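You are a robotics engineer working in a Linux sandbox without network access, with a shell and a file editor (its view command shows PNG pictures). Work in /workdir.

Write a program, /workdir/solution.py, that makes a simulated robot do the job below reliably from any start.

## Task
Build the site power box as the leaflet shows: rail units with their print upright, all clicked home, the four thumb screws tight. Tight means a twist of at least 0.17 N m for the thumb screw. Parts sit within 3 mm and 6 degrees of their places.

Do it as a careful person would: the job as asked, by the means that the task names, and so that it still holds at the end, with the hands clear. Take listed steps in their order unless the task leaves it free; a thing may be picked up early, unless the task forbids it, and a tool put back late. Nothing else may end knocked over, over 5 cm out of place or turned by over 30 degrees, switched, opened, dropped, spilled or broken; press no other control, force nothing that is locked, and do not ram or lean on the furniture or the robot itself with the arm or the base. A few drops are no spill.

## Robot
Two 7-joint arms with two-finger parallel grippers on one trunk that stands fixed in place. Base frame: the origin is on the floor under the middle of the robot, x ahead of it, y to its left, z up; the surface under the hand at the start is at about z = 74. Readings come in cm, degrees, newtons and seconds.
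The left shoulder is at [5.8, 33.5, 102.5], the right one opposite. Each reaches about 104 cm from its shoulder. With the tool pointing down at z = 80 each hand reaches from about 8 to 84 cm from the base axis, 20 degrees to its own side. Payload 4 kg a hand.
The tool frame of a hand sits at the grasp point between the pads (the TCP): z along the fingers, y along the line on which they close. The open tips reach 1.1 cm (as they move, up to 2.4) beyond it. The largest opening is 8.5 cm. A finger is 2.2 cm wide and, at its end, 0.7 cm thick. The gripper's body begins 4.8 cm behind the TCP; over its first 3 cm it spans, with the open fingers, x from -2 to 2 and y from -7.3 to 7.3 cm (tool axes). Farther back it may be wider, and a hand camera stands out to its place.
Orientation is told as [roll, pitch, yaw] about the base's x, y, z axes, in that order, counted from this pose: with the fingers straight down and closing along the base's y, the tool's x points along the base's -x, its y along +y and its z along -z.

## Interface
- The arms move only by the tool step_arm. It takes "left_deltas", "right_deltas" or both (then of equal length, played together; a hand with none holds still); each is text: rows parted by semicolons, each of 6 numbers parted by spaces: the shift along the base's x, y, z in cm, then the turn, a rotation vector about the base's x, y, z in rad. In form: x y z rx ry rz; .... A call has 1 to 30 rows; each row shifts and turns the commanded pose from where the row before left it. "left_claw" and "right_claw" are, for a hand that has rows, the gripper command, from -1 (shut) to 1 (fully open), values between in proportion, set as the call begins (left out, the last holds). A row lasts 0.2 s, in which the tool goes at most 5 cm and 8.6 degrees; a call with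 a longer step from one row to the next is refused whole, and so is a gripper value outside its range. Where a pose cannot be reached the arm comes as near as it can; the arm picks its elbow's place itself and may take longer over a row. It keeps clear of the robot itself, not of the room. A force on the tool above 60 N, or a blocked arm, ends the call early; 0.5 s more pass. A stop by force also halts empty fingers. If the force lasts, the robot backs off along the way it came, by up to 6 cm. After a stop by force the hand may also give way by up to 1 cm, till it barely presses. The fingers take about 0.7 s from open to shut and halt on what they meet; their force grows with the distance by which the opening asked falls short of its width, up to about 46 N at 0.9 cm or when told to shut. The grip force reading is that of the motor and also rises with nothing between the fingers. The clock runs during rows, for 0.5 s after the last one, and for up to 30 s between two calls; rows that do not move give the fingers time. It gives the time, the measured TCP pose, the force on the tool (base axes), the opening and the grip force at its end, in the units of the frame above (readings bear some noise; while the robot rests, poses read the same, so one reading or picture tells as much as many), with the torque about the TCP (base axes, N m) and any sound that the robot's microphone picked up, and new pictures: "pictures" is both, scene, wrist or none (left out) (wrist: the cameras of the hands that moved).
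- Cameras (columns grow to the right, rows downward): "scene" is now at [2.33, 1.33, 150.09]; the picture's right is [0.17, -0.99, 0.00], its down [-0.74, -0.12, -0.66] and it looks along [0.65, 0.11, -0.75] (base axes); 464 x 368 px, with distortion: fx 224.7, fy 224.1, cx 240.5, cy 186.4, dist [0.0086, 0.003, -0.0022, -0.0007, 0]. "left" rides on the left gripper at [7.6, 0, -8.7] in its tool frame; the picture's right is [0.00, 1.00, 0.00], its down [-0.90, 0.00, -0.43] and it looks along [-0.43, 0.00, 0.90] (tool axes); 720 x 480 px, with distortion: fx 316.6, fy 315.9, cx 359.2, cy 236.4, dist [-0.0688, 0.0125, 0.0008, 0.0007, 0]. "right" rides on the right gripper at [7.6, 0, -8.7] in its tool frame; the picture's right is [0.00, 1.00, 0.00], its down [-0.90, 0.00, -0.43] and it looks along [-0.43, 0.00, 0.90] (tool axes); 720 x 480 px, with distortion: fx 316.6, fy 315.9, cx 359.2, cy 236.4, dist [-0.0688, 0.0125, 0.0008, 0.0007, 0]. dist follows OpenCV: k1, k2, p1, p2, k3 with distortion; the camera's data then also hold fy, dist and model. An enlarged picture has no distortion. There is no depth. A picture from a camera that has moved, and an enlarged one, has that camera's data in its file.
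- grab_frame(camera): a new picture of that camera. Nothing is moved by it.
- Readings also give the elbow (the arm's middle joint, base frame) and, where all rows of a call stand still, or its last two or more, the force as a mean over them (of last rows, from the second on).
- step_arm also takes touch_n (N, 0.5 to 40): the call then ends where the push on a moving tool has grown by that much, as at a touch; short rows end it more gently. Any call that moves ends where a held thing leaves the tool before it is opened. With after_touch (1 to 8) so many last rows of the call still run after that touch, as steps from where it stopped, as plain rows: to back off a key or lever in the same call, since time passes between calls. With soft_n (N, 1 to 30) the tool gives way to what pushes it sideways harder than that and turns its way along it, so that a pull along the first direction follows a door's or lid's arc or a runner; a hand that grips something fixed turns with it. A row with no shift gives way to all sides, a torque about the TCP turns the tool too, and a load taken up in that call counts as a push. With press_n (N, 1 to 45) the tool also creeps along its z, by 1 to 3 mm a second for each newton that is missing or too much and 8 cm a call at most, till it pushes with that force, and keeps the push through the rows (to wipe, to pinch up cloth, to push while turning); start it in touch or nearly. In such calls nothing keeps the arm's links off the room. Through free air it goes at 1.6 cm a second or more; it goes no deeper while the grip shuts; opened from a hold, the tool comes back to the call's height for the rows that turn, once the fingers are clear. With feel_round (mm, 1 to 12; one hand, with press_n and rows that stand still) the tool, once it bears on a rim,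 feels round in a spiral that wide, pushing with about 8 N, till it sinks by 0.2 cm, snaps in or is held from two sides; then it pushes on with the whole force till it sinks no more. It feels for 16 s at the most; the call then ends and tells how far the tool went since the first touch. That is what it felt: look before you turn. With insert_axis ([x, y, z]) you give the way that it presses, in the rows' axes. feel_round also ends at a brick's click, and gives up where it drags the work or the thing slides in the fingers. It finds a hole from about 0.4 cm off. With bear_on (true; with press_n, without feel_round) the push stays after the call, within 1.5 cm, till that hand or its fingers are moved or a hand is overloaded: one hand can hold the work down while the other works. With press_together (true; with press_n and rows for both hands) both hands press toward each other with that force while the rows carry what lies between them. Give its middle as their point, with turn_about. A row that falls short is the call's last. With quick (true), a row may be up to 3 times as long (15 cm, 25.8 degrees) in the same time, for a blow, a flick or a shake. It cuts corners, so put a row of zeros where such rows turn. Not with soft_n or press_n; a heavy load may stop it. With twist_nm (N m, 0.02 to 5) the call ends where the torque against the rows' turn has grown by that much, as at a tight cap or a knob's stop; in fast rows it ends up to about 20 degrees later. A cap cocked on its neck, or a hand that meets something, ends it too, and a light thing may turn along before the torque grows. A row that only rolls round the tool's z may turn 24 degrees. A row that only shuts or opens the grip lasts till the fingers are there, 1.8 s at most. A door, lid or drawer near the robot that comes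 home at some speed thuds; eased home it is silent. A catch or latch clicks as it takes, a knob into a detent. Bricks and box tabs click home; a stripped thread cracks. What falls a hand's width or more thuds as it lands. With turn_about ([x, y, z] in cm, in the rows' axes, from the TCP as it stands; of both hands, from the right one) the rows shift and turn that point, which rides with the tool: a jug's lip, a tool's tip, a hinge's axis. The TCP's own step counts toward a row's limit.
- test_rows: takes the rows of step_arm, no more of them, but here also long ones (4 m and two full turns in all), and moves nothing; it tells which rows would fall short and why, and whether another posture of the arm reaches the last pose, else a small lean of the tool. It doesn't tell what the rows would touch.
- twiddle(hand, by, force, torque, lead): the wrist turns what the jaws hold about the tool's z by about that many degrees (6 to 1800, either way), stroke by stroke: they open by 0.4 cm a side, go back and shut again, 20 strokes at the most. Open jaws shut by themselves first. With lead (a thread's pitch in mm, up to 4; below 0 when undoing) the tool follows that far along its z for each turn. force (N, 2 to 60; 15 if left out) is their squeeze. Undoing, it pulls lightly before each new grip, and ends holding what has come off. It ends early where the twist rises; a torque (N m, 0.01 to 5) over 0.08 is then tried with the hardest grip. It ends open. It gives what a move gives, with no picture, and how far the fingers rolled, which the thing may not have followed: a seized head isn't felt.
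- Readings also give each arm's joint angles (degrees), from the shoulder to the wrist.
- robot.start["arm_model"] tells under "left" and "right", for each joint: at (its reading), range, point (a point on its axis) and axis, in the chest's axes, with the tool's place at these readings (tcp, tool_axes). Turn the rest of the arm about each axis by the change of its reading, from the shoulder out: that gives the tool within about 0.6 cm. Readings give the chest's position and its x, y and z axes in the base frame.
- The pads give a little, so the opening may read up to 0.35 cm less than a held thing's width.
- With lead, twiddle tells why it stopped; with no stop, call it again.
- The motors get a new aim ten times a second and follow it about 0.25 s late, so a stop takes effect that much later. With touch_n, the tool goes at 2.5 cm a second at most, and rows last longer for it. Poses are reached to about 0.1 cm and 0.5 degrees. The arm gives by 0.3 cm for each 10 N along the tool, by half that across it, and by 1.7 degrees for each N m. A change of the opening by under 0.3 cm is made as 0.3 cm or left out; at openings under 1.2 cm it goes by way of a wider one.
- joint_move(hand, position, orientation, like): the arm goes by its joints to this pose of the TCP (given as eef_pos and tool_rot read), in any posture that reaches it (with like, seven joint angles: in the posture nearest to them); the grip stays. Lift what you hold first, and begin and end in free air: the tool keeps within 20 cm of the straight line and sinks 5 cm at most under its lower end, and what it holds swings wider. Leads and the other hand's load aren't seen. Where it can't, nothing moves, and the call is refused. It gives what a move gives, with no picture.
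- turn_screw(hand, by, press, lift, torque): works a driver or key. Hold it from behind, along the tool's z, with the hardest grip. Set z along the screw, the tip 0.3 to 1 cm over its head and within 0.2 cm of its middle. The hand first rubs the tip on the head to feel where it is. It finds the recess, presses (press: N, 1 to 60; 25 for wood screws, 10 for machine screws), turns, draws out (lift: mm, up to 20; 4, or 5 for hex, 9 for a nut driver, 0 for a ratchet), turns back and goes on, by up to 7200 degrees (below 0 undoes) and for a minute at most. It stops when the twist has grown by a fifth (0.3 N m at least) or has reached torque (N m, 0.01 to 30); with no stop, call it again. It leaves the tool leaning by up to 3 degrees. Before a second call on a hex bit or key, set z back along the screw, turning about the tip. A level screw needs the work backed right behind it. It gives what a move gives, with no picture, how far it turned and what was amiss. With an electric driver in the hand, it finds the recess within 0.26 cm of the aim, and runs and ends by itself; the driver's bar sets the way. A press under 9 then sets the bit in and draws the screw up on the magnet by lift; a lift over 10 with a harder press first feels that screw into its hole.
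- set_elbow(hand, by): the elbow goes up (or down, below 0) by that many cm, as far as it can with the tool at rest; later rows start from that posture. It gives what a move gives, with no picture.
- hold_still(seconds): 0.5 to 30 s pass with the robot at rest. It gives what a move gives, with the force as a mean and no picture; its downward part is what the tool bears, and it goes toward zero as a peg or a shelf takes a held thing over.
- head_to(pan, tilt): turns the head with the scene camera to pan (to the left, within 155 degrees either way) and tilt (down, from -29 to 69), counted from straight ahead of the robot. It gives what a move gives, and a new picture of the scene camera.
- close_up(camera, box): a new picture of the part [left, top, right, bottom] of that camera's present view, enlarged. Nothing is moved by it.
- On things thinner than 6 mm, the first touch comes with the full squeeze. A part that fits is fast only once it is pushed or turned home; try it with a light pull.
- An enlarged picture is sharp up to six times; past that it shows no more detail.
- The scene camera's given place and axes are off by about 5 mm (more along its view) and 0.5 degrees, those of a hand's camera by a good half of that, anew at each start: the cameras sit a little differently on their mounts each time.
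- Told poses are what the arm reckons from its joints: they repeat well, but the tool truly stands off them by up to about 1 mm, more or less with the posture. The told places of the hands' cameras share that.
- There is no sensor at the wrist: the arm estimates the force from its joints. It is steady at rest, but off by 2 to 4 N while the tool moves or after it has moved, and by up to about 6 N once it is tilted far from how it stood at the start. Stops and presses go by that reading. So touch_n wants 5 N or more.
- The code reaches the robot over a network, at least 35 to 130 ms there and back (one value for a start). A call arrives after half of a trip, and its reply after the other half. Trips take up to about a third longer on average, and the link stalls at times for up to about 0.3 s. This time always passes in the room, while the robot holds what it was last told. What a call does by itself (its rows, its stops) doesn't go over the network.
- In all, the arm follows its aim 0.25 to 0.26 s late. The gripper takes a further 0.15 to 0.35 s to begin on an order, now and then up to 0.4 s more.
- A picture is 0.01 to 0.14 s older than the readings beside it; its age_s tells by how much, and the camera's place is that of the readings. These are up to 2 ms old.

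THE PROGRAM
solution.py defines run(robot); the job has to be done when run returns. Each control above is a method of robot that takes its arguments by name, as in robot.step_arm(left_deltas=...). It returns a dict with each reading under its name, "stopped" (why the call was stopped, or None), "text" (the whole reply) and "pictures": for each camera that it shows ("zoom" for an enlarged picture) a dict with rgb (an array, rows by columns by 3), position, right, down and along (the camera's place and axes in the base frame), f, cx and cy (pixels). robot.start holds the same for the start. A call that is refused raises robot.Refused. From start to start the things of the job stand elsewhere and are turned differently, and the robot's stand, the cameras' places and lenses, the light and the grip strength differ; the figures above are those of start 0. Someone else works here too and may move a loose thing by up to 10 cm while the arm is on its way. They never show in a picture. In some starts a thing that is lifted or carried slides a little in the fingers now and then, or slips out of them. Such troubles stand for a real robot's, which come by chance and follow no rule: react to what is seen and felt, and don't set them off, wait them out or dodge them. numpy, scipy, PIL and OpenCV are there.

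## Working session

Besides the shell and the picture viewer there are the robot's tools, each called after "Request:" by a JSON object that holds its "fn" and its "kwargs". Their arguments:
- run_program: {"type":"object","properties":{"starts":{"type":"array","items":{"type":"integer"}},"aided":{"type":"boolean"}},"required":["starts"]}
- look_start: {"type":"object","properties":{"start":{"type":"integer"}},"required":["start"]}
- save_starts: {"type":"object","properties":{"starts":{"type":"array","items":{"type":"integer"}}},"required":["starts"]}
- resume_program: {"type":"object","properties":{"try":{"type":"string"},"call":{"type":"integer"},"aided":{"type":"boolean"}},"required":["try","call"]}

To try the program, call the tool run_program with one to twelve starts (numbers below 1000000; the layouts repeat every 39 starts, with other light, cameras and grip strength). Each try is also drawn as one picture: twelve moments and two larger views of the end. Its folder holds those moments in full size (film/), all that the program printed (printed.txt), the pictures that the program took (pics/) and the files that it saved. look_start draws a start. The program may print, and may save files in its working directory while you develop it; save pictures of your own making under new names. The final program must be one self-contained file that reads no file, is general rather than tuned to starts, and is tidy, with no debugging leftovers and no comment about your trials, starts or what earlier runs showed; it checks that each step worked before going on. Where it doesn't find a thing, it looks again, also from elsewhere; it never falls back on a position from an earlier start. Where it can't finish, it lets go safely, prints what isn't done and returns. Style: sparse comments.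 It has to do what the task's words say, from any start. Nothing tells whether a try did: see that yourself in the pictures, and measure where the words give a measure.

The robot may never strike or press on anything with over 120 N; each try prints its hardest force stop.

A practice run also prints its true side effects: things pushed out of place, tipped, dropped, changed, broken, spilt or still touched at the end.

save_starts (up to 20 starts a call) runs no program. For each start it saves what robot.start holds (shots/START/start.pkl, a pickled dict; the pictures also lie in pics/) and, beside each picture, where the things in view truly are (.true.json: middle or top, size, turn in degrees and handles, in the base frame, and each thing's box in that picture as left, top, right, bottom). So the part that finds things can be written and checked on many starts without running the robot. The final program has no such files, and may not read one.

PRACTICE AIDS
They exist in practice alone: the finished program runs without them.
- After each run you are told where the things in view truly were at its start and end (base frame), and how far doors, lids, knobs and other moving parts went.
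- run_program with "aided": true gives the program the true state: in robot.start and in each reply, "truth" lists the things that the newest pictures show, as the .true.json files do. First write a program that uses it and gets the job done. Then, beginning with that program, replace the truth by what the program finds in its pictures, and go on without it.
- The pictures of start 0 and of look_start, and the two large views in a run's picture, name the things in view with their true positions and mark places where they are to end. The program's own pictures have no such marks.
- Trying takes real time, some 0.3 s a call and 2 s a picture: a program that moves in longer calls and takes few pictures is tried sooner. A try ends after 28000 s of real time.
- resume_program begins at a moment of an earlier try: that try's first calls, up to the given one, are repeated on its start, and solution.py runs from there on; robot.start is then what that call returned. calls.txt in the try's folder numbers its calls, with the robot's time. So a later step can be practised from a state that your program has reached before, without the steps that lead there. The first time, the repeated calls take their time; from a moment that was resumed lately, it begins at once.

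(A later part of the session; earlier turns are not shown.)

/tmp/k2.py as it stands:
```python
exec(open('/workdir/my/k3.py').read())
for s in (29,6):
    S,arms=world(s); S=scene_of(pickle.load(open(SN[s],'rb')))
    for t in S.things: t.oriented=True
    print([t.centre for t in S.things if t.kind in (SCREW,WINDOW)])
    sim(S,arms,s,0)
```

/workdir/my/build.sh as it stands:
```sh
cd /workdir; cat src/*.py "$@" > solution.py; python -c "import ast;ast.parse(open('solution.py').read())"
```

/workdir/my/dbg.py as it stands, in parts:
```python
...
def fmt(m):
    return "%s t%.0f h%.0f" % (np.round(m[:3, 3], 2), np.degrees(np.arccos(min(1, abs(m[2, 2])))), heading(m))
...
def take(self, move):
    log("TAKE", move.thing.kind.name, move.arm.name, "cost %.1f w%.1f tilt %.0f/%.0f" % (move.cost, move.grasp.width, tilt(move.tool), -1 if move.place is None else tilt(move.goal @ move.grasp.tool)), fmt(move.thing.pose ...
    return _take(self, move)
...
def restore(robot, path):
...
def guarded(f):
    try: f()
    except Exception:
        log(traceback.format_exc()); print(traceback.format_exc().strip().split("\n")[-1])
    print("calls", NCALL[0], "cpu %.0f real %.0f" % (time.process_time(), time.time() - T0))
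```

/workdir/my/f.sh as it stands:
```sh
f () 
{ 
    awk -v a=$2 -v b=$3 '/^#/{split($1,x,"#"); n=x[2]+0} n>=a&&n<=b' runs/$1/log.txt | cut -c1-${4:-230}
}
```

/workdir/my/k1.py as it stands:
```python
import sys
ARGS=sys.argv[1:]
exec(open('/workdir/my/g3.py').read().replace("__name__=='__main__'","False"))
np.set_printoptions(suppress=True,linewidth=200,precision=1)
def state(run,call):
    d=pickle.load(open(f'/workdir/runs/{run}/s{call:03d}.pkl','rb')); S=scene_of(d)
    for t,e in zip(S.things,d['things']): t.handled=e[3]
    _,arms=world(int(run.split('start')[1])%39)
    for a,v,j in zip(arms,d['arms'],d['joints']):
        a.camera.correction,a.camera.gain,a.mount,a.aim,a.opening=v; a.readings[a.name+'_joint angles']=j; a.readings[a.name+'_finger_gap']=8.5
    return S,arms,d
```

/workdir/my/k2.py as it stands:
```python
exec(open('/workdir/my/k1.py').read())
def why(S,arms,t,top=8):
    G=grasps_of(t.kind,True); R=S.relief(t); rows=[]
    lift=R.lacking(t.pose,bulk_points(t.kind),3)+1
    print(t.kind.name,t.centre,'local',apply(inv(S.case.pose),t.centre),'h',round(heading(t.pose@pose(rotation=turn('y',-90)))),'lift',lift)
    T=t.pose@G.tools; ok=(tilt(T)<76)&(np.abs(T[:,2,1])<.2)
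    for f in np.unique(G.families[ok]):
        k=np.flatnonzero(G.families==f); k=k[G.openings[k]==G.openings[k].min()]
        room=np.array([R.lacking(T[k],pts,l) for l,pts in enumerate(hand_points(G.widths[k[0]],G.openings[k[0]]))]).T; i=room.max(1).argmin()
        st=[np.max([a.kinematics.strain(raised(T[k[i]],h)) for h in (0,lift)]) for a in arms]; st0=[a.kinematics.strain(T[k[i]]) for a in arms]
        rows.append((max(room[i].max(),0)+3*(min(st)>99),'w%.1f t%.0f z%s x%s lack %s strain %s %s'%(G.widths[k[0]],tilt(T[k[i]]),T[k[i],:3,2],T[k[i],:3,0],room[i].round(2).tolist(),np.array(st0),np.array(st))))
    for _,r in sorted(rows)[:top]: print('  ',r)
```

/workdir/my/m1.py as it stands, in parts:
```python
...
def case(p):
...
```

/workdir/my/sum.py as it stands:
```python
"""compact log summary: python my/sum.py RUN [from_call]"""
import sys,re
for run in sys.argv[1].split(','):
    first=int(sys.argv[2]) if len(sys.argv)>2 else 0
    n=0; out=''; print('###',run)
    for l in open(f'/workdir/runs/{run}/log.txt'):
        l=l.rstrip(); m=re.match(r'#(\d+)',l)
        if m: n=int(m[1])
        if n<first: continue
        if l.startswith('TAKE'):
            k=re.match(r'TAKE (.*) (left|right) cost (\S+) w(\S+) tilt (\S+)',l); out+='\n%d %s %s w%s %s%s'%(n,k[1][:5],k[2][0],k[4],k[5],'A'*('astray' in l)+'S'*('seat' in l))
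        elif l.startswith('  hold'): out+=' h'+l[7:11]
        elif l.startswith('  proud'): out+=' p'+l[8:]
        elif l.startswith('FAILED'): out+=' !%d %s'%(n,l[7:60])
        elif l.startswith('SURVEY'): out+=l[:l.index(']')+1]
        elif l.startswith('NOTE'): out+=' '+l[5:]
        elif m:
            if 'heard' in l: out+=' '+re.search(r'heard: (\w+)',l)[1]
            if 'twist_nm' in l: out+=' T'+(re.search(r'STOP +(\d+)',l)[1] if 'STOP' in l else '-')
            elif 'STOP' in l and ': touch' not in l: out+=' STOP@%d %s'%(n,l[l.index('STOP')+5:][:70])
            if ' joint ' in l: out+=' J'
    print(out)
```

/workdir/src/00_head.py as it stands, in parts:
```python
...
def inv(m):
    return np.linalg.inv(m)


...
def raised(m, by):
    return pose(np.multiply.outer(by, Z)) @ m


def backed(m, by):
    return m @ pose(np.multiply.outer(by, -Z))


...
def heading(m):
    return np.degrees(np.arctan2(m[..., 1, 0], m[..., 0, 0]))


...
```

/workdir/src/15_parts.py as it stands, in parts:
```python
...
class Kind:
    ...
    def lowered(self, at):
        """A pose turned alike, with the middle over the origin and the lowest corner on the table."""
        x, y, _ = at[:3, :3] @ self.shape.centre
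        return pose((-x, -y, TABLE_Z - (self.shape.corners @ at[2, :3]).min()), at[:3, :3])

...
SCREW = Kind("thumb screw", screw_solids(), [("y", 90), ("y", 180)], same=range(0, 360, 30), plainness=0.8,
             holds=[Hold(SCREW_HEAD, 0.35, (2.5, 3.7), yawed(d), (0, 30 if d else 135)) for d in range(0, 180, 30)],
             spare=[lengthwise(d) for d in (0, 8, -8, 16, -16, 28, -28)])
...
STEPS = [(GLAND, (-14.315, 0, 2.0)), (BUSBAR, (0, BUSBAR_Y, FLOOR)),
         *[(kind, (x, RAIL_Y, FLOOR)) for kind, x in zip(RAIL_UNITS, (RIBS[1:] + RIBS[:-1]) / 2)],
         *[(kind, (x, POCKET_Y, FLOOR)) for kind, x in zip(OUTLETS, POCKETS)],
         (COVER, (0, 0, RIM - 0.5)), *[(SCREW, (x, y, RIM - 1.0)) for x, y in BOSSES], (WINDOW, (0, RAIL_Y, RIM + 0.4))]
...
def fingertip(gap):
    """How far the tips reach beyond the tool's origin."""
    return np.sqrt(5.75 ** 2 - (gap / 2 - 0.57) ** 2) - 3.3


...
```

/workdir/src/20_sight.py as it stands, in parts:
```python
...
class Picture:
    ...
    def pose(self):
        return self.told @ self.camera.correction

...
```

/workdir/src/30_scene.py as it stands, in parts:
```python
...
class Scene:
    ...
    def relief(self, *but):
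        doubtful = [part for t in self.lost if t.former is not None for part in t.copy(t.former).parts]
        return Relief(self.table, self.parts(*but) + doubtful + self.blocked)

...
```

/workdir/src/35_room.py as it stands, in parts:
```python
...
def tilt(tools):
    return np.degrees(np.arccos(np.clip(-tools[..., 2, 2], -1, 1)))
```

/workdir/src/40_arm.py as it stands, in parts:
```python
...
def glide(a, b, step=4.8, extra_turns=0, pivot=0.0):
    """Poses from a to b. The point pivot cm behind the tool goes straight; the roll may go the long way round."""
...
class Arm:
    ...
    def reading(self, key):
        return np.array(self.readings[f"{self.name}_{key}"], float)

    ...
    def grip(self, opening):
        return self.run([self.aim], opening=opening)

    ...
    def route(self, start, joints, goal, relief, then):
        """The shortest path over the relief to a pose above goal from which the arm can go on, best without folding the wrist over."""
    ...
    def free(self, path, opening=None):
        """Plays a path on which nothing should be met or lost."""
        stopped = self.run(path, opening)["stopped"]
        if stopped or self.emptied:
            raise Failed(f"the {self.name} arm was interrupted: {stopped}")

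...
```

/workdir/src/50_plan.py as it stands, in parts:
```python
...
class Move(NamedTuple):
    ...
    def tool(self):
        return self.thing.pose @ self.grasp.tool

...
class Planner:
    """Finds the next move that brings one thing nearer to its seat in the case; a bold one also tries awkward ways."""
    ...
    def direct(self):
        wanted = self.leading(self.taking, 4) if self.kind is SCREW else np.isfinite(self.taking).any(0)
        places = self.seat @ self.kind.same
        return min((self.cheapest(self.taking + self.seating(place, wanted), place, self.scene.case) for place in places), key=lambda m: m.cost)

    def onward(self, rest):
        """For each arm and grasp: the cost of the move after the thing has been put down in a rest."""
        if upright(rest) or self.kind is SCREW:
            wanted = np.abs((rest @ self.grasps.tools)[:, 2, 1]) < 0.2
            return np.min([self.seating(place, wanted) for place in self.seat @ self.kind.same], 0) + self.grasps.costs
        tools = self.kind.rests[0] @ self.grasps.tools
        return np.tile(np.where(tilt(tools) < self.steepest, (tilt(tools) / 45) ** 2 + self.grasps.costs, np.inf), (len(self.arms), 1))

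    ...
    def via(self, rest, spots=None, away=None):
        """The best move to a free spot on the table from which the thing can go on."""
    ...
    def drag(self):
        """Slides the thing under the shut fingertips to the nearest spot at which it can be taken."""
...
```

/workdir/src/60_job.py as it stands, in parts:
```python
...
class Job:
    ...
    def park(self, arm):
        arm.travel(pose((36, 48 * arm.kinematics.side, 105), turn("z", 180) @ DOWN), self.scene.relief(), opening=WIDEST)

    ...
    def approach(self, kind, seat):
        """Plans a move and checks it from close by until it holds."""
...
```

View /workdir/runs/027_start78/film.png

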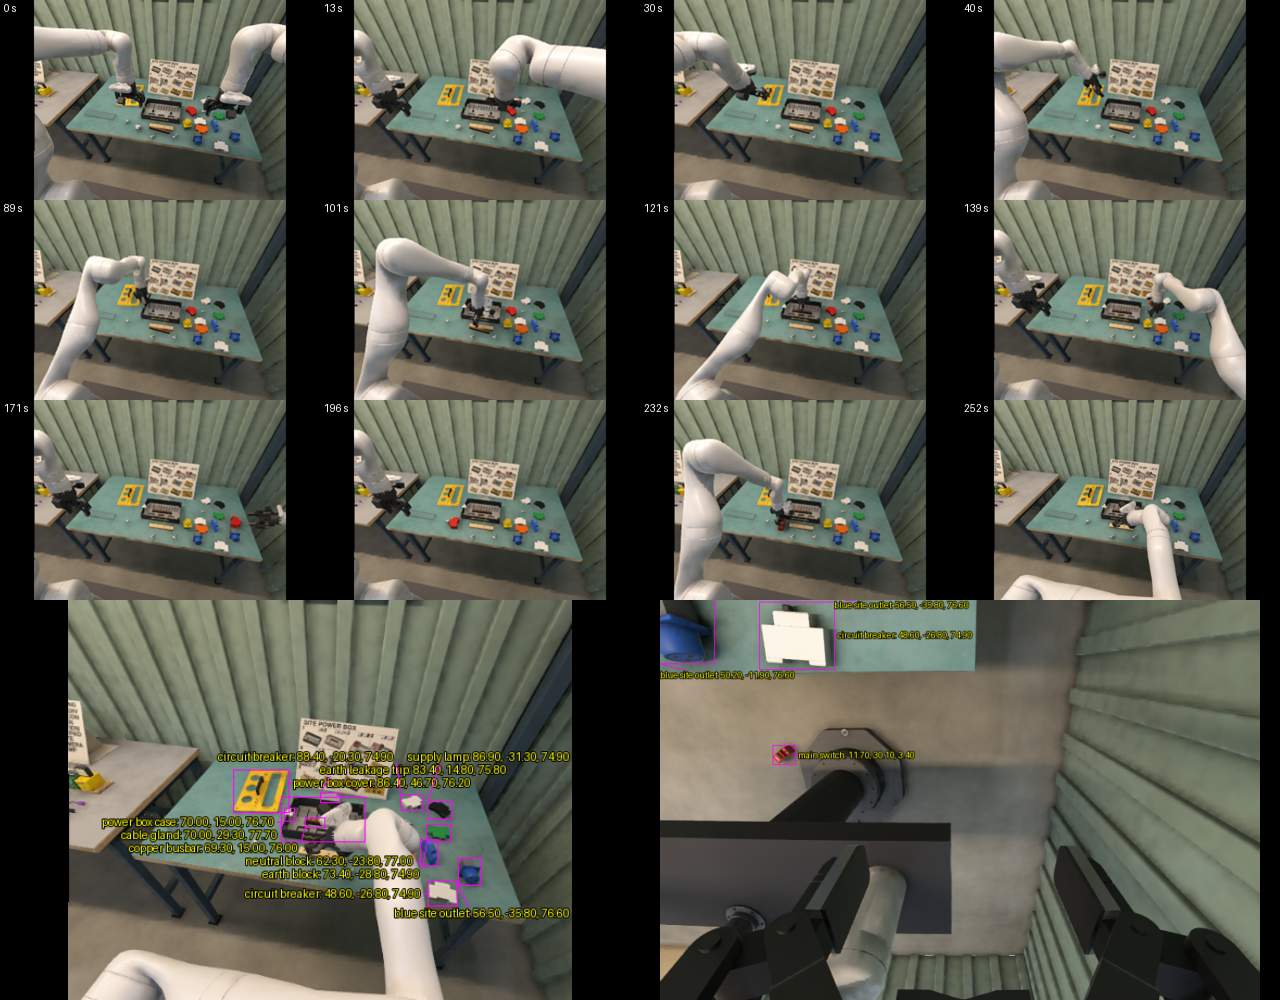

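```bash
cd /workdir
cat > my/e7.py <<'E'
def run(robot):
    def f():
        job = restore(robot, "/workdir/runs/026_start78/s097.pkl")
        kind, place = STEPS[2]
        move = job.approach(kind, pose(place)); job.take(move); a = move.arm
        a.free(glide(a.aim, raised(a.aim, 1.5), 0.75))
        path = a.route(a.aim, a.reading("joint angles"), move.goal @ inv(a.hold), job.scene.relief(), ())
        for k, p in enumerate(path[:13]): print(k + 1, fmt(p @ a.hold))
        a.run(path[:8]); print(a.tool[:3, 3], a.gap)
        a.grip(5.5); r = robot.hold_still(seconds=1.5); print(r["text"][-30:])
        job.active.held = None; job.park(a)
    guarded(f)
E
bash my/build.sh my/dbg.py my/e7.py
```

```text
(no output)
```

Request:
{"fn": "resume_program", "kwargs": {"try": "026_start78", "call": 97}}

```text
start 78: the program ran to its end; ended at 242 s after 10 calls; force stops 0; side effects: none; picture: runs/028_start78/film.png
truly, at the start (base frame, cm): power box case middle [70.0, 15.0, 76.7], turned -90.0 degrees; copper busbar middle [52.7, 13.6, 75.4], turned 83.0 degrees; cable gland middle [52.0, 28.7, 75.7], turned 169.0 degrees; power box cover middle [86.4, 46.7, 76.2], turned -172.0 degrees; main switch middle [74.4, -8.2, 75.8], turned -46.0 degrees; earth leakage trip middle [83.4, 14.8, 75.8], turned 1.0 degrees; surge arrester middle [58.8, -15.2, 74.9], turned -180.0 degrees; supply lamp middle [86.9, -31.3, 74.9], turned -43.0 degrees; circuit breaker middle [66.1, -14.2, 74.9], turned 6.0 degrees; circuit breaker middle [48.6, -26.8, 74.9], turned -5.0 degrees; circuit breaker middle [88.4, -20.3, 74.9], turned -143.0 degrees; neutral block middle [62.3, -23.8, 77.0], turned -72.0 degrees; earth block middle [73.4, -28.8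, 74.9], turned 176.0 degrees; yellow site outlet middle [59.1, -4.9, 77.9], turned -75.0 degrees; blue site outlet middle [50.2, -11.9, 76.6], turned 9.0 degrees; blue site outlet middle [56.5, -35.8, 76.6], turned 2.0 degrees
truly, at the end (base frame, cm): power box case middle [70.0, 15.0, 76.7], turned -90.0 degrees; copper busbar middle [69.3, 15.0, 76.0], turned -90.0 degrees; cable gland middle [70.0, 29.3, 77.7], turned 90.0 degrees; power box cover middle [86.4, 46.7, 76.2], turned -172.0 degrees; main switch middle [46.5, 29.6, 77.4], turned 69.0 degrees; earth leakage trip middle [83.4, 14.8, 75.8], turned 1.0 degrees; surge arrester middle [58.8, -15.2, 74.9], turned -180.0 degrees; supply lamp middle [86.9, -31.3, 74.9], turned -43.0 degrees; circuit breaker middle [66.1, -14.2, 74.9], turned 6.0 degrees; circuit breaker middle [48.6, -26.8, 74.9], turned -5.0 degrees; circuit breaker middle [88.4, -20.3, 74.9], turned -143.0 degrees; neutral block middle [62.3, -23.8, 77.0], turned -72.0 degrees; earth block middle [73.4, -28.8, 74.9], turned 176.0 degrees; yellow site outlet middle [59.1, -4.9, 77.9], turned -75.0 degrees; blue site outlet middle [50.2, -11.9, 76.6], turned 9.0 degrees; blue site outlet middle [56.5, -35.8, 76.6], turned 2.0 degrees
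1 [54.36 26.58 76.  ] t0 h90
2 [54.82 26.54 80.5 ] t0 h94
3 [55.62 26.46 81.4 ] t0 h102
4 [56.46 26.39 81.4 ] t0 h109
5 [57.3  26.31 81.4 ] t0 h117
6 [58.14 26.22 81.4 ] t0 h125
7 [58.98 26.14 81.4 ] t0 h132
8 [59.82 26.06 81.4 ] t0 h140
9 [60.66 25.97 81.4 ] t0 h148
10 [61.51 25.89 81.4 ] t0 h156
11 [62.36 25.8  81.4 ] t0 h163
12 [63.2  25.72 81.4 ] t0 h171
13 [64.05 25.63 81.4 ] t0 h179
[59.94 25.95 88.16] 4.47
]]
head pan, tilt: [9.7, 43.1]
calls 106 cpu 5 real 28
```

```bash
cd /workdir
cat > /tmp/a.py <<'E'
exec(open('/workdir/my/k2.py').read())
import time
for c in (757,759,769):
    S,arms,d=state('026_start160',c)
    t=[t for t in S.known if t.kind is SCREW][0]
    print(c,S.table,S.case.pose[:3,3],heading(S.case.pose),[ (o.kind.name,o.centre) for o in S.known if o is not S.case])
    why(S,arms,t,4)
    t0=time.time(); m=Planner(S,arms,t,None).drag(); print('drag',m.cost,time.time()-t0)
E
python /tmp/a.py; python - <<'E'
import cv2
im=cv2.imread('/workdir/runs/026_start160/v759.jpg'); cv2.imwrite('/workdir/my/m.png',im)
E
```

```text
757 [74.1 15.1] [65.  15.2 74. ] -89.86296189178877 [('leaflet', array([96.3, 13.6, 87.3])), ('screw holder', array([50.8, 13.1, 74.8])), ('thumb screw', array([54.7, 18.2, 75.1])), ('window', array([50.3, 49.5, 75.2]))]
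thumb screw [54.7 18.2 75.1] local [ -3.  -10.4   1.1] h 95 lift 11.400001525878906
   w4.0 t8 z[ 0.1 -0.  -1. ] x[ 1.  -0.1  0.1] lack [0.0, -1.81, -1.6] strain [0.1 0.8] [0.1 1. ]
   w4.0 t8 z[ 0.1 -0.  -1. ] x[-1.   0.1 -0.1] lack [0.0, -1.81, -1.78] strain [0.1 0.8] [0.1 1. ]
   w3.8 t15 z[ 0.3  0.  -1. ] x[-1.  -0.1 -0.3] lack [0.06, -1.51, -2.38] strain [0.3 0.7] [0.3 0.7]
   w3.8 t15 z[ 0.3  0.  -1. ] x[1.  0.1 0.3] lack [0.06, -1.51, -2.29] strain [0.3 0.7] [0.3 0.7]
drag inf 0.7922866344451904
759 [74.1 15.1] [65.1 15.1 74. ] -89.83225786632725 [('leaflet', array([96.3, 13.6, 87.3])), ('screw holder', array([50.9, 13.1, 74.8])), ('thumb screw', array([54.8, 18.2, 75.1])), ('window', array([50.3, 49.5, 75.2]))]
thumb screw [54.8 18.2 75.1] local [ -3.2 -10.4   1.1] h 96 lift 11.400001525878906
   w4.0 t8 z[ 0.1 -0.  -1. ] x[ 1.  -0.   0.1] lack [0.07, -1.66, -1.41] strain [0.1 0.8] [0.1 1. ]
   w4.0 t8 z[ 0.1 -0.  -1. ] x[-1.   0.  -0.1] lack [0.07, -1.66, -1.63] strain [0.1 0.8] [0.1 1. ]
   w4.0 t30 z[ 0.5 -0.  -0.9] x[ 0.9 -0.   0.5] lack [0.33, -0.74, -4.67] strain [2.9 0.9] [2.9 0.9]
   w4.0 t30 z[ 0.5 -0.  -0.9] x[-0.9  0.  -0.5] lack [0.33, -0.74, -3.27] strain [2.9 0.9] [2.9 0.9]
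drag inf 0.028805971145629883
769 [74.1 15.1] [65.1 15.1 74. ] -89.89222263264942 [('leaflet', array([96.3, 13.6, 87.3])), ('screw holder', array([50.8, 13.1, 74.8])), ('thumb screw', array([54.7, 18.2, 75.1])), ('window', array([50.3, 49.5, 75.2]))]
thumb screw [54.7 18.2 75.1] local [ -3.2 -10.4   1.1] h 98 lift 11.400001525878906
   w4.0 t8 z[ 0.1 -0.  -1. ] x[ 1.  -0.   0.1] lack [0.0, -1.81, -1.62] strain [0.1 0.8] [0.1 0.9]
   w4.0 t8 z[ 0.1 -0.  -1. ] x[-1.   0.  -0.1] lack [0.0, -1.81, -1.78] strain [0.1 0.8] [0.1 0.9]
   w4.0 t23 z[ 0.4 -0.  -0.9] x[ 0.9 -0.   0.4] lack [0.05, -1.3, -3.47] strain [1.4 0.8] [1.4 0.8]
   w4.0 t23 z[ 0.4 -0.  -0.9] x[-0.9  0.  -0.4] lack [0.05, -1.3, -5.17] strain [1.4 0.8] [1.4 0.8]
drag 0.8426126536256793 0.5293750762939453
```

View /workdir/my/m.png

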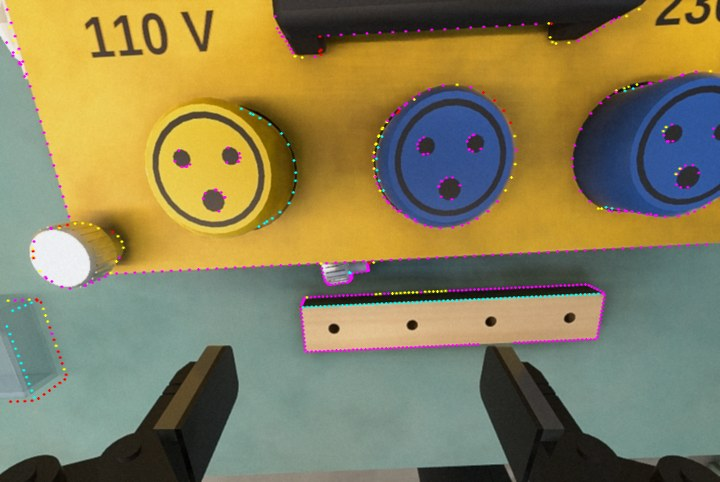

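```bash
cd /workdir; cat > /tmp/a.py <<'E'
exec(open('/workdir/my/k2.py').read())
import time
for c in (757,759,769):
    S,arms,d=state('026_start160',c)
    t=[t for t in S.known if t.kind is SCREW][0]
    seat=raised(pose(STEPS[len(S.case.seated)][1]),.6)
    P=Planner(S,arms,t,seat,bold=True)
    ok=np.isfinite(P.taking).any(0); G=P.grasps
    print(c,ok.sum(),'direct',P.direct().cost,'via',P.via(SCREW.lowered(t.pose)).cost)
    rest=SCREW.lowered(t.pose)
    tips = backed(rest @ G.tools, -fingertip(G.widths))
    print([(G.widths[k],G.openings[k],round(tilt(tips[k])),round(tips[k,2,3]-1.1*abs(tips[k,2,0])-74,2)) for k in np.flatnonzero(ok)])
    on=P.onward(rest); print('onward',np.isfinite(on).sum(1),on.min(1))
E
python /tmp/a.py
```

```text
757 12 direct inf via 12.531521384603455
[(np.float64(3.8), np.float64(4.9), 15, np.float64(0.07)), (np.float64(3.8), np.float64(4.35), 15, np.float64(0.07)), (np.float64(3.8), np.float64(4.35), 15, np.float64(0.07)), (np.float64(3.8), np.float64(4.9), 15, np.float64(0.07)), (np.float64(3.8), np.float64(4.35), 15, np.float64(0.07)), (np.float64(3.8), np.float64(4.35), 15, np.float64(0.07)), (np.float64(4.0), np.float64(5.1), 8, np.float64(0.06)), (np.float64(4.0), np.float64(4.55), 8, np.float64(0.06)), (np.float64(4.0), np.float64(4.55), 8, np.float64(0.21)), (np.float64(4.0), np.float64(5.1), 8, np.float64(0.06)), (np.float64(4.0), np.float64(4.55), 8, np.float64(0.06)), (np.float64(4.0), np.float64(4.55), 8, np.float64(0.21))]
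onward [2174  352] [0.8 2. ]
759 4 direct inf via inf
[(np.float64(4.0), np.float64(5.1), 8, np.float64(0.06)), (np.float64(4.0), np.float64(4.55), 8, np.float64(0.06)), (np.float64(4.0), np.float64(5.1), 8, np.float64(0.06)), (np.float64(4.0), np.float64(4.55), 8, np.float64(0.06))]
onward [2178  348] [0.8 2. ]
769 20 direct inf via 10.304073192382976
[(np.float64(4.0), np.float64(5.1), 8, np.float64(0.06)), (np.float64(4.0), np.float64(4.55), 8, np.float64(0.06)), (np.float64(4.0), np.float64(5.1), 8, np.float64(0.06)), (np.float64(4.0), np.float64(4.55), 8, np.float64(0.06)), (np.float64(4.0), np.float64(5.1), 8, np.float64(0.21)), (np.float64(4.0), np.float64(4.55), 8, np.float64(0.21)), (np.float64(4.0), np.float64(5.1), 8, np.float64(0.06)), (np.float64(4.0), np.float64(4.55), 8, np.float64(0.06)), (np.float64(4.0), np.float64(5.1), 8, np.float64(0.06)), (np.float64(4.0), np.float64(4.55), 8, np.float64(0.06)), (np.float64(4.0), np.float64(5.1), 8, np.float64(0.21)), (np.float64(4.0), np.float64(4.55), 8, np.float64(0.21)), (np.float64(4.0), np.float64(5.1), 15, np.float64(0.07)), (np.float64(4.0), np.float64(4.55), 15, np.float64(0.07)), (np.float64(4.0), np.float64(5.1), 15, np.float64(0.07)), (np.float64(4.0), np.float64(4.55), 15, np.float64(0.07)), (np.float64(4.0), np.float64(5.1), 23, np.float64(0.08)), (np.float64(4.0), np.float64(4.55), 23, np.float64(0.08)), (np.float64(4.0), np.float64(5.1), 23, np.float64(0.08)), (np.float64(4.0), np.float64(4.55), 23, np.float64(0.08))]
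onward [2180  352] [0.8 2. ]
```

```bash
cd /workdir; . my/f.sh; f 026_start77 714 776 210
```

```text
#714 1520s step_ Rdeltas=1 | [ 62.04 -18.45  86.45] t0 F[-1.  5.  0.] g3.24  
== thumb screw at call 714 cpu 198 real 2256
#715 1534s step_ Rdeltas=14 Rclaw=1.0 | [ 35.97 -47.92 104.94] t0 F[1. 5. 0.] g8.48  
#716 1538s step_ Ldeltas=17 Lclaw=1.0 | [84.56  2.79 86.06] t30 F[ 1. -1. -1.] g8.52  
  look v717 odd [] thumb  0.92 d0.08o 
NOTE DRAG thumb screw left t30 [85.32 -1.2  75.1 ] t90 h48 -> [83.81 -3.79 75.1 ] t90 h48
#718 1548s step_ Ldeltas=2 Lclaw=-1.0 | [85.82  2.03 81.4 ] t30 F[ 0. -0.  0.] g0.00  
#719 1550s step_ Ldeltas=2 touch_n=7 | [85.92  1.97 78.24] t30 F[-1. -2.  4.] g0.00  
#720 1552s step_ Ldeltas=6 | [84.37 -0.56 77.59] t30 F[ 1. -1. -1.] g0.00  
#721 1554s step_ Ldeltas=5 | [84.44 -0.57 80.19] t30 F[ 1. -3. -1.] g0.00  
NOTE lost@721 thumb 0.92
== thumb screw at call 721 cpu 217 real 2304
#722 1556s step_ Ldeltas=8 Lclaw=1.0 | [ 73.62   4.38 103.69] t26 F[ 2. -1. -1.] g8.48  
NOTE search@723 thumb:0.67[86 -1 75]
#724 1570s step_ Ldeltas=14 Lclaw=1.0 | [ 35.95  47.97 105.05] t0 F[ 1. -1. -0.] g8.48  
#725 1574s step_ Rdeltas=17 Rclaw=1.0 | [84.29 -1.51 86.15] t30 F[-1.  3.  1.] g8.48  
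  look v726 odd [] thumb  0.74 d0.22o 
#727 1586s step_ Rdeltas=17 Rclaw=1.0 | [ 36.01 -47.87 104.99] t0 F[1. 4. 1.] g8.48  
#728 1590s step_ Ldeltas=17 Lclaw=1.0 | [84.38  2.01 86.09] t30 F[ 2. -2. -0.] g8.48  
  look v729 odd [] thumb  0.73 d0.04o 
#730 1603s step_ Ldeltas=17 Lclaw=1.0 | [ 36.    48.06 104.85] t0 F[ 1. -1.  0.] g8.48  
#731 1607s step_ Rdeltas=17 Rclaw=1.0 | [84.39 -1.25 86.06] t30 F[-1.  2.  0.] g8.48  
  look v732 odd [] thumb  0.79 d0.04o 
#733 1620s step_ Rdeltas=17 Rclaw=1.0 | [ 35.98 -48.02 104.95] t0 F[-2.  5.  0.] g8.48  
#734 1624s step_ Ldeltas=17 Lclaw=1.0 | [84.36  2.05 85.94] t30 F[ 0. -2.  1.] g8.48  
  look v735 odd [] thumb  0.75 d0.03o 
#736 1637s step_ Ldeltas=17 Lclaw=1.0 | [ 36.02  47.96 105.  ] t0 F[ 2. -1. -2.] g8.48  
#737 1641s step_ Rdeltas=17 Rclaw=1.0 | [84.44 -1.26 86.09] t30 F[-1.  4.  1.] g8.48  
  look v738 odd [] thumb  0.78 d0.02o 
#739 1653s step_ Rdeltas=17 Rclaw=1.0 | [ 35.96 -47.94 104.96] t0 F[-1.  2.  1.] g8.48  
#740 1657s step_ Ldeltas=17 Lclaw=1.0 | [84.35  2.08 86.01] t30 F[ 2. -3.  0.] g8.48  
  look v741 odd [] thumb  0.66 d0.02o 
#742 1670s step_ Ldeltas=17 Lclaw=1.0 | [ 35.98  48.02 105.07] t0 F[-0. -1. -1.] g8.48  
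#743 1674s step_ Rdeltas=17 Rclaw=1.0 | [84.48 -1.34 86.1 ] t30 F[-2.  4. -0.] g8.48  
  look v744 odd [] thumb  0.82 d0.04o 
FAILED the thumb screw could not be made out
== thumb screw at call 744 cpu 279 real 2465
#745 1686s step_ Rdeltas=17 Rclaw=1.0 | [ 35.91 -47.92 105.  ] t0 F[-1.  3. -0.] g8.48  
#746 1690s step_ Ldeltas=17 Lclaw=1.0 | [84.43  2.04 86.01] t30 F[ 0. -2.  1.] g8.48  
  look v747 odd [] thumb  0.74 d0.06o 
#748 1703s step_ Ldeltas=17 Lclaw=1.0 | [ 35.96  48.05 104.99] t0 F[ 0. -2. -2.] g8.48  
#749 1707s step_ Rdeltas=17 Rclaw=1.0 | [84.41 -1.26 86.11] t30 F[-1.  5. -0.] g8.48  
  look v750 odd [] thumb  0.84 d0.06o 
#751 1719s step_ Rdeltas=17 Rclaw=1.0 | [ 36.03 -47.97 104.98] t0 F[-1.  4.  1.] g8.48  
#752 1724s step_ Ldeltas=17 Lclaw=1.0 | [84.42  2.09 86.21] t30 F[ 2. -1. -1.] g8.48  
  look v753 odd [] thumb  0.72 d0.05o 
NOTE DRAG thumb screw left t30 [85.52 -2.16 75.1 ] t90 h56 -> [88.13 -0.67 75.1 ] t90 h56
#754 1734s step_ Ldeltas=3 Lclaw=-1.0 | [85.75  1.31 81.32] t30 F[ 1. -2.  1.] g0.00  
#755 1736s step_ Ldeltas=2 touch_n=7 | [85.77  1.44 78.35] t30 F[ 0. -1.  3.] g0.00  
#756 1738s step_ Ldeltas=6 | [88.29  2.93 77.74] t30 F[-0. -1.  2.] g0.00  
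#757 1739s step_ Ldeltas=5 | [88.26  2.85 80.25] t30 F[ 0. -2. -1.] g0.00  
NOTE lost@757 thumb 0.72
== thumb screw at call 757 cpu 312 real 2553
#758 1744s step_ Ldeltas=14 | [ 41.9    5.07 101.13] t0 F[ 1. -1. -1.] g0.00  
  joints [ 60.8  23.2  34.3  87.2 -13.6  73.5   5.7] like [-39.9, 12.4, -0.0, 118.8, -48.7, 68.0, 126.9] [ 42.  35. 101.] [  0.  45. 120.]
#759 1750s joint position=[42.0, 35.0, 101.0] orientation=[0.0, 45.0, 120.0] like=[-39.9, 12.4, -0.0, 118.8, -48.7, 68.0, 126.9] | [ 42.03  35.05 101.02] t45 F[ 1. -2.  0.] g0.00  
#760 1753s step_ Ldeltas=10 Lclaw=1.0 | [78.2  19.89 97.36] t45 F[ 0. -1. -0.] g8.52  
NOTE back@761 thumb 0.81
#762 1763s step_ Ldeltas=13 Lclaw=1.0 | [ 35.96  48.12 105.04] t0 F[ 1. -2. -1.] g8.52  
#763 1768s step_ Rdeltas=17 Rclaw=1.0 | [87.43 -1.36 84.1 ] t38 F[-2.  5. -0.] g8.48  
  look v764 odd [] thumb  0.90 d0.04o 
TAKE thumb screw right cost 10.4 w2.2 tilt 38/38 [87.3  -1.42 75.1 ] t90 h43  -> [50.68 -8.75 75.1 ] t90 h-77
#765 1775s step_ Rdeltas=2 Rclaw=-0.23 | [88.77  0.09 84.92] t38 F[-1.  2.  1.] g3.24  
#766 1779s step_ Rdeltas=5 touch_n=12 | [88.73 -0.09 76.77] t38 F[-2.  3.  0.] g3.24  
#767 1780s step_ Rdeltas=1 Rclaw=-1.0 | [ 8.872e+01 -8.000e-02  7.679e+01] t38 F[-2.  3.  0.] g2.16  
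#768 1782s step_ Rdeltas=2 | [ 8.871e+01 -5.000e-02  7.815e+01] t37 F[-2.  4. -1.] g2.16  
#769 1786s step_ Rdeltas=19 | [ 51.08 -10.77  80.23] t37 F[ 0.  5. -0.] g2.16  
  look v770 odd [] 
  hold 0.92 [ 0.18 -0.06  0.11] [-0.3  0.1  0.4] 
#771 1787s step_ Rdeltas=1 | [ 51.01 -10.54  80.19] t37 F[0. 2. 0.] g2.16  
#772 1789s step_ Rdeltas=2 touch_n=10 | [ 51.02 -10.54  76.8 ] t38 F[-0.  1.  6.] g2.16  
#773 1791s step_ Rdeltas=1 Rclaw=-0.23 | [ 51.02 -10.55  76.79] t37 F[ 1.  1. -0.] g3.32  
#774 1792s step_ Rdeltas=2 | [ 51.02 -10.57  79.06] t37 F[0. 4. 1.] g3.32  
== thumb screw at call 774 cpu 324 real 2614
#775 1795s step_ Rdeltas=13 Rclaw=1.0 | [ 52.07 -15.08  84.23] t45 F[-2.  4. -1.] g8.48  
  look v776 odd [] screw  0.92 d0.53o ; thumb  0.62 d0.58o 
TAKE thumb screw right cost 5.0 w2.2 tilt 45/45 [50.58 -9.35 75.1 ] t90 h-75  -> seat
```

```bash
cd /workdir; . my/f.sh; python my/sum.py 026_start59 440 | cut -c1-520; python my/sum.py 026_start84 410 | cut -c1-520; for r in 160 173 66 72 77; do python my/sum.py 026_start$r 380 | grep thumb | grep 'S ' | cut -c1-120; done
```

```text
### 026_start59
 p0.02
444 thumb r w2.2 45/45S h0.98 p-0.09 stroke left 9 0.0 T2
519 thumb r w2.2 30/60S h0.97 p0.08 stroke right 13 15.0 T2
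644 thumb r w2.2 30/60S STOP@649  2 : the held thing left the tool; the commanded pose is now the measu !649 the right arm was interrupted: stopped in row 2 (righ lost@649 thumb 0.80 STOP@650  2 : the held thing left the tool; the commanded pose is now the measu search@652 thumb:0.86[46  7 75]
653 thumb r w2.2 30/60S h0.98 p0.10 stroke right 9 0.0 T2
726 thumb r w2.2 15/15 h0.83
738 thumb r w2.2 45/45S h0.92 p0.53 p0.51 p0.55 p0.54 p0.56 p0.54 p0.57 h0.89 p0.56 p0.57 p0.69 p0.59 p1.02 p1.41 p1.42 h0.89 p0.58 p0.56 p0.59 p0.57 p0.59 p0.53 p0.54 !820 the thumb screw does not go into its place h0.91 lost@827 thumb 0.91 search@829 thumb:0.76[48  8 75]
831 thumb l w3.8 0/0 h0.91
845 thumb l w2.2 0/0 STOP@850  2 : the held thing left the tool; the commanded pose is now the measu !850 the left arm was interrupted: stopped in row 2 (left  lost@850 thumb 0.90 search@853 thumb:0.68[47 11 75]
854 thumb l w2.2 0/0 h0.95
866 thumb l w2.2 30/60S STOP@872  10 : the held thing left the tool; the commanded pose is now the meas !872 the left arm was interrupted: stopped in row 10 (left lost@872 thumb 0.96 thud hunt@879 thumb 0.00/0.00 - 5s J J J hunt@929 thumb 0.33/0.05 - 6s !928 the thumb screw is not to be seen J J hunt@977 thumb 0.23/0.24 - 6s !976 the thumb screw is not to be seen J J J J hunt@1027 thumb 0.20/0.28 - 6s !1026 the thumb screw is not to be seen J J hunt@1075 thumb 0.28/0.27 - 6s !1074 the thumb screw is not to be seen 
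### 026_start84
 h0.99 p-0.01
417 thumb r w2.2 30/60S h0.94 p0.12 stroke right 9 0.0 T- T- T2
500 thumb r w2.2 30/60S h0.80 p-0.00 stroke right 9 0.0 T3
573 thumb r w3.8 8/8 h0.94
586 thumb r w2.2 45/45S h0.98 p-0.12 stroke right 9 0.0 T2 DRAG thumb screw left t8 [79.02  7.61 75.1 ] t90 h-175 -> [80.45 10.25 75.1 ] t90 h-175 lost@666 thumb 0.91 search@668 thumb:0.72[77  8 75] DRAG thumb screw left t15 [79.39  7.91 75.1 ] t90 h174 -> [80.82 10.54 75.1 ] t90 h174 lost@674 thumb 0.90 back@676 thumb 0.61
677 thumb l w2.2 8/8 lost@683 thumb 0.85 !683 the fingers did not close on the thumb screw J search@687 thumb:0.92[80  9 75]
688 thumb l w4.0 23/23 h0.84 STOP@697  2 : the held thing left the tool; the commanded pose is now the measu !697 the thumb screw could not be set down lost@697 thumb 0.84 thud search@700 thumb:0.75[85 -2 75]
707 thumb l w2.2 45/45S h0.96 p0.63 p0.64 p0.64 p0.63 p0.63 p0.62 p0.62 h0.94 p0.67 p0.67 p0.67 p0.67 p0.68 p0.68 p0.68 h0.96 p0.70 p0.70 p0.70 p0.71 p0.71 p0.70 p0.73 !786 the thumb screw does not go into its place h0.98 lost@793 thumb 0.98 search@795 thumb:0.74[71 19 75]
796 thumb l w2.2 0/0 h0.99 h0.97
810 thumb l w2.2 30/60S h0.96 p0.27 stroke left 19 15.0 T2
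899 windo l w5.4 15/15S h0.09 p0.08 snap
450 thumb r w2.2 45/45S h0.92 p1.07 p1.09 p1.10 p0.40 p0.22 stroke left 9 0.0 T2
548 thumb l w2.2 45/45S h0.95 p0.03 stroke left 13 15.0 T2
685 thumb l w2.2 45/45S h0.98 p-0.06 stroke left 9 0.0 T2 !758 no way to take the thumb screw !758 no way to take the th
390 thumb r w2.2 30/60S h0.95 p0.19 stroke left 9 0.0 T2
478 thumb l w2.2 45/45S h0.97 p0.01 stroke right 19 15.0 T2
582 thumb l w2.2 45/45S h0.80 p0.12 stroke right 9 0.0 T2
669 thumb r w2.2 45/45S h0.97 p0.73 p0.71 p-0.09 stroke left 19 15.0 T2
451 thumb l w2.2 30/60S h0.88 p0.85 p0.84 p0.04 stroke left 9 0.0 T7
531 thumb l w2.2 45/45S h0.96 p-0.07 stroke left 9 0.0 T7
606 thumb r w2.2 30/60S h0.69 p-0.02 stroke right 19 15.0 T3
513 thumb r w2.2 45/45S J h0.93 p0.69 p0.73 p0.71 p0.71 p0.72 p0.24 stroke left 9 0.0 lost@545 thumb 0.30 !544 a thumb s
552 thumb l w2.2 32/60AS h0.98 p0.12 stroke left 9 0.0 T2
626 thumb r w2.2 30/60S h0.98 p0.13 stroke right 9 0.0 T2
712 thumb l w2.2 45/45S h0.92 p0.08 stroke left 9 0.0 T2
798 thumb r w2.2 30/60S !804 the right arm finds no way h0.94
812 thumb r w2.2 30/60S !818 the right arm finds no way h0.92
830 thumb r w2.2 30/60S !836 the right arm finds no way h0.96
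844 thumb r w2.2 30/60S !850 the right arm finds no way h0.91
862 thumb r w2.2 30/60S !868 the right arm finds no way h0.92
431 thumb l w2.2 45/45S h0.99 p0.09 stroke left 9 0.0 T2
516 thumb l w2.2 45/45S h0.97 p0.14 stroke right 13 15.0 T3
642 thumb r w2.2 30/60S h0.73 p-0.10 stroke right 9 0.0 T2 DRAG thumb screw left t30 [85.32 -1.2  75.1 ] t90 h48 -> [83.
775 thumb r w2.2 45/45S STOP@781  5 : the held thing left the tool; the commanded pose is now the measu !781 the right a
```

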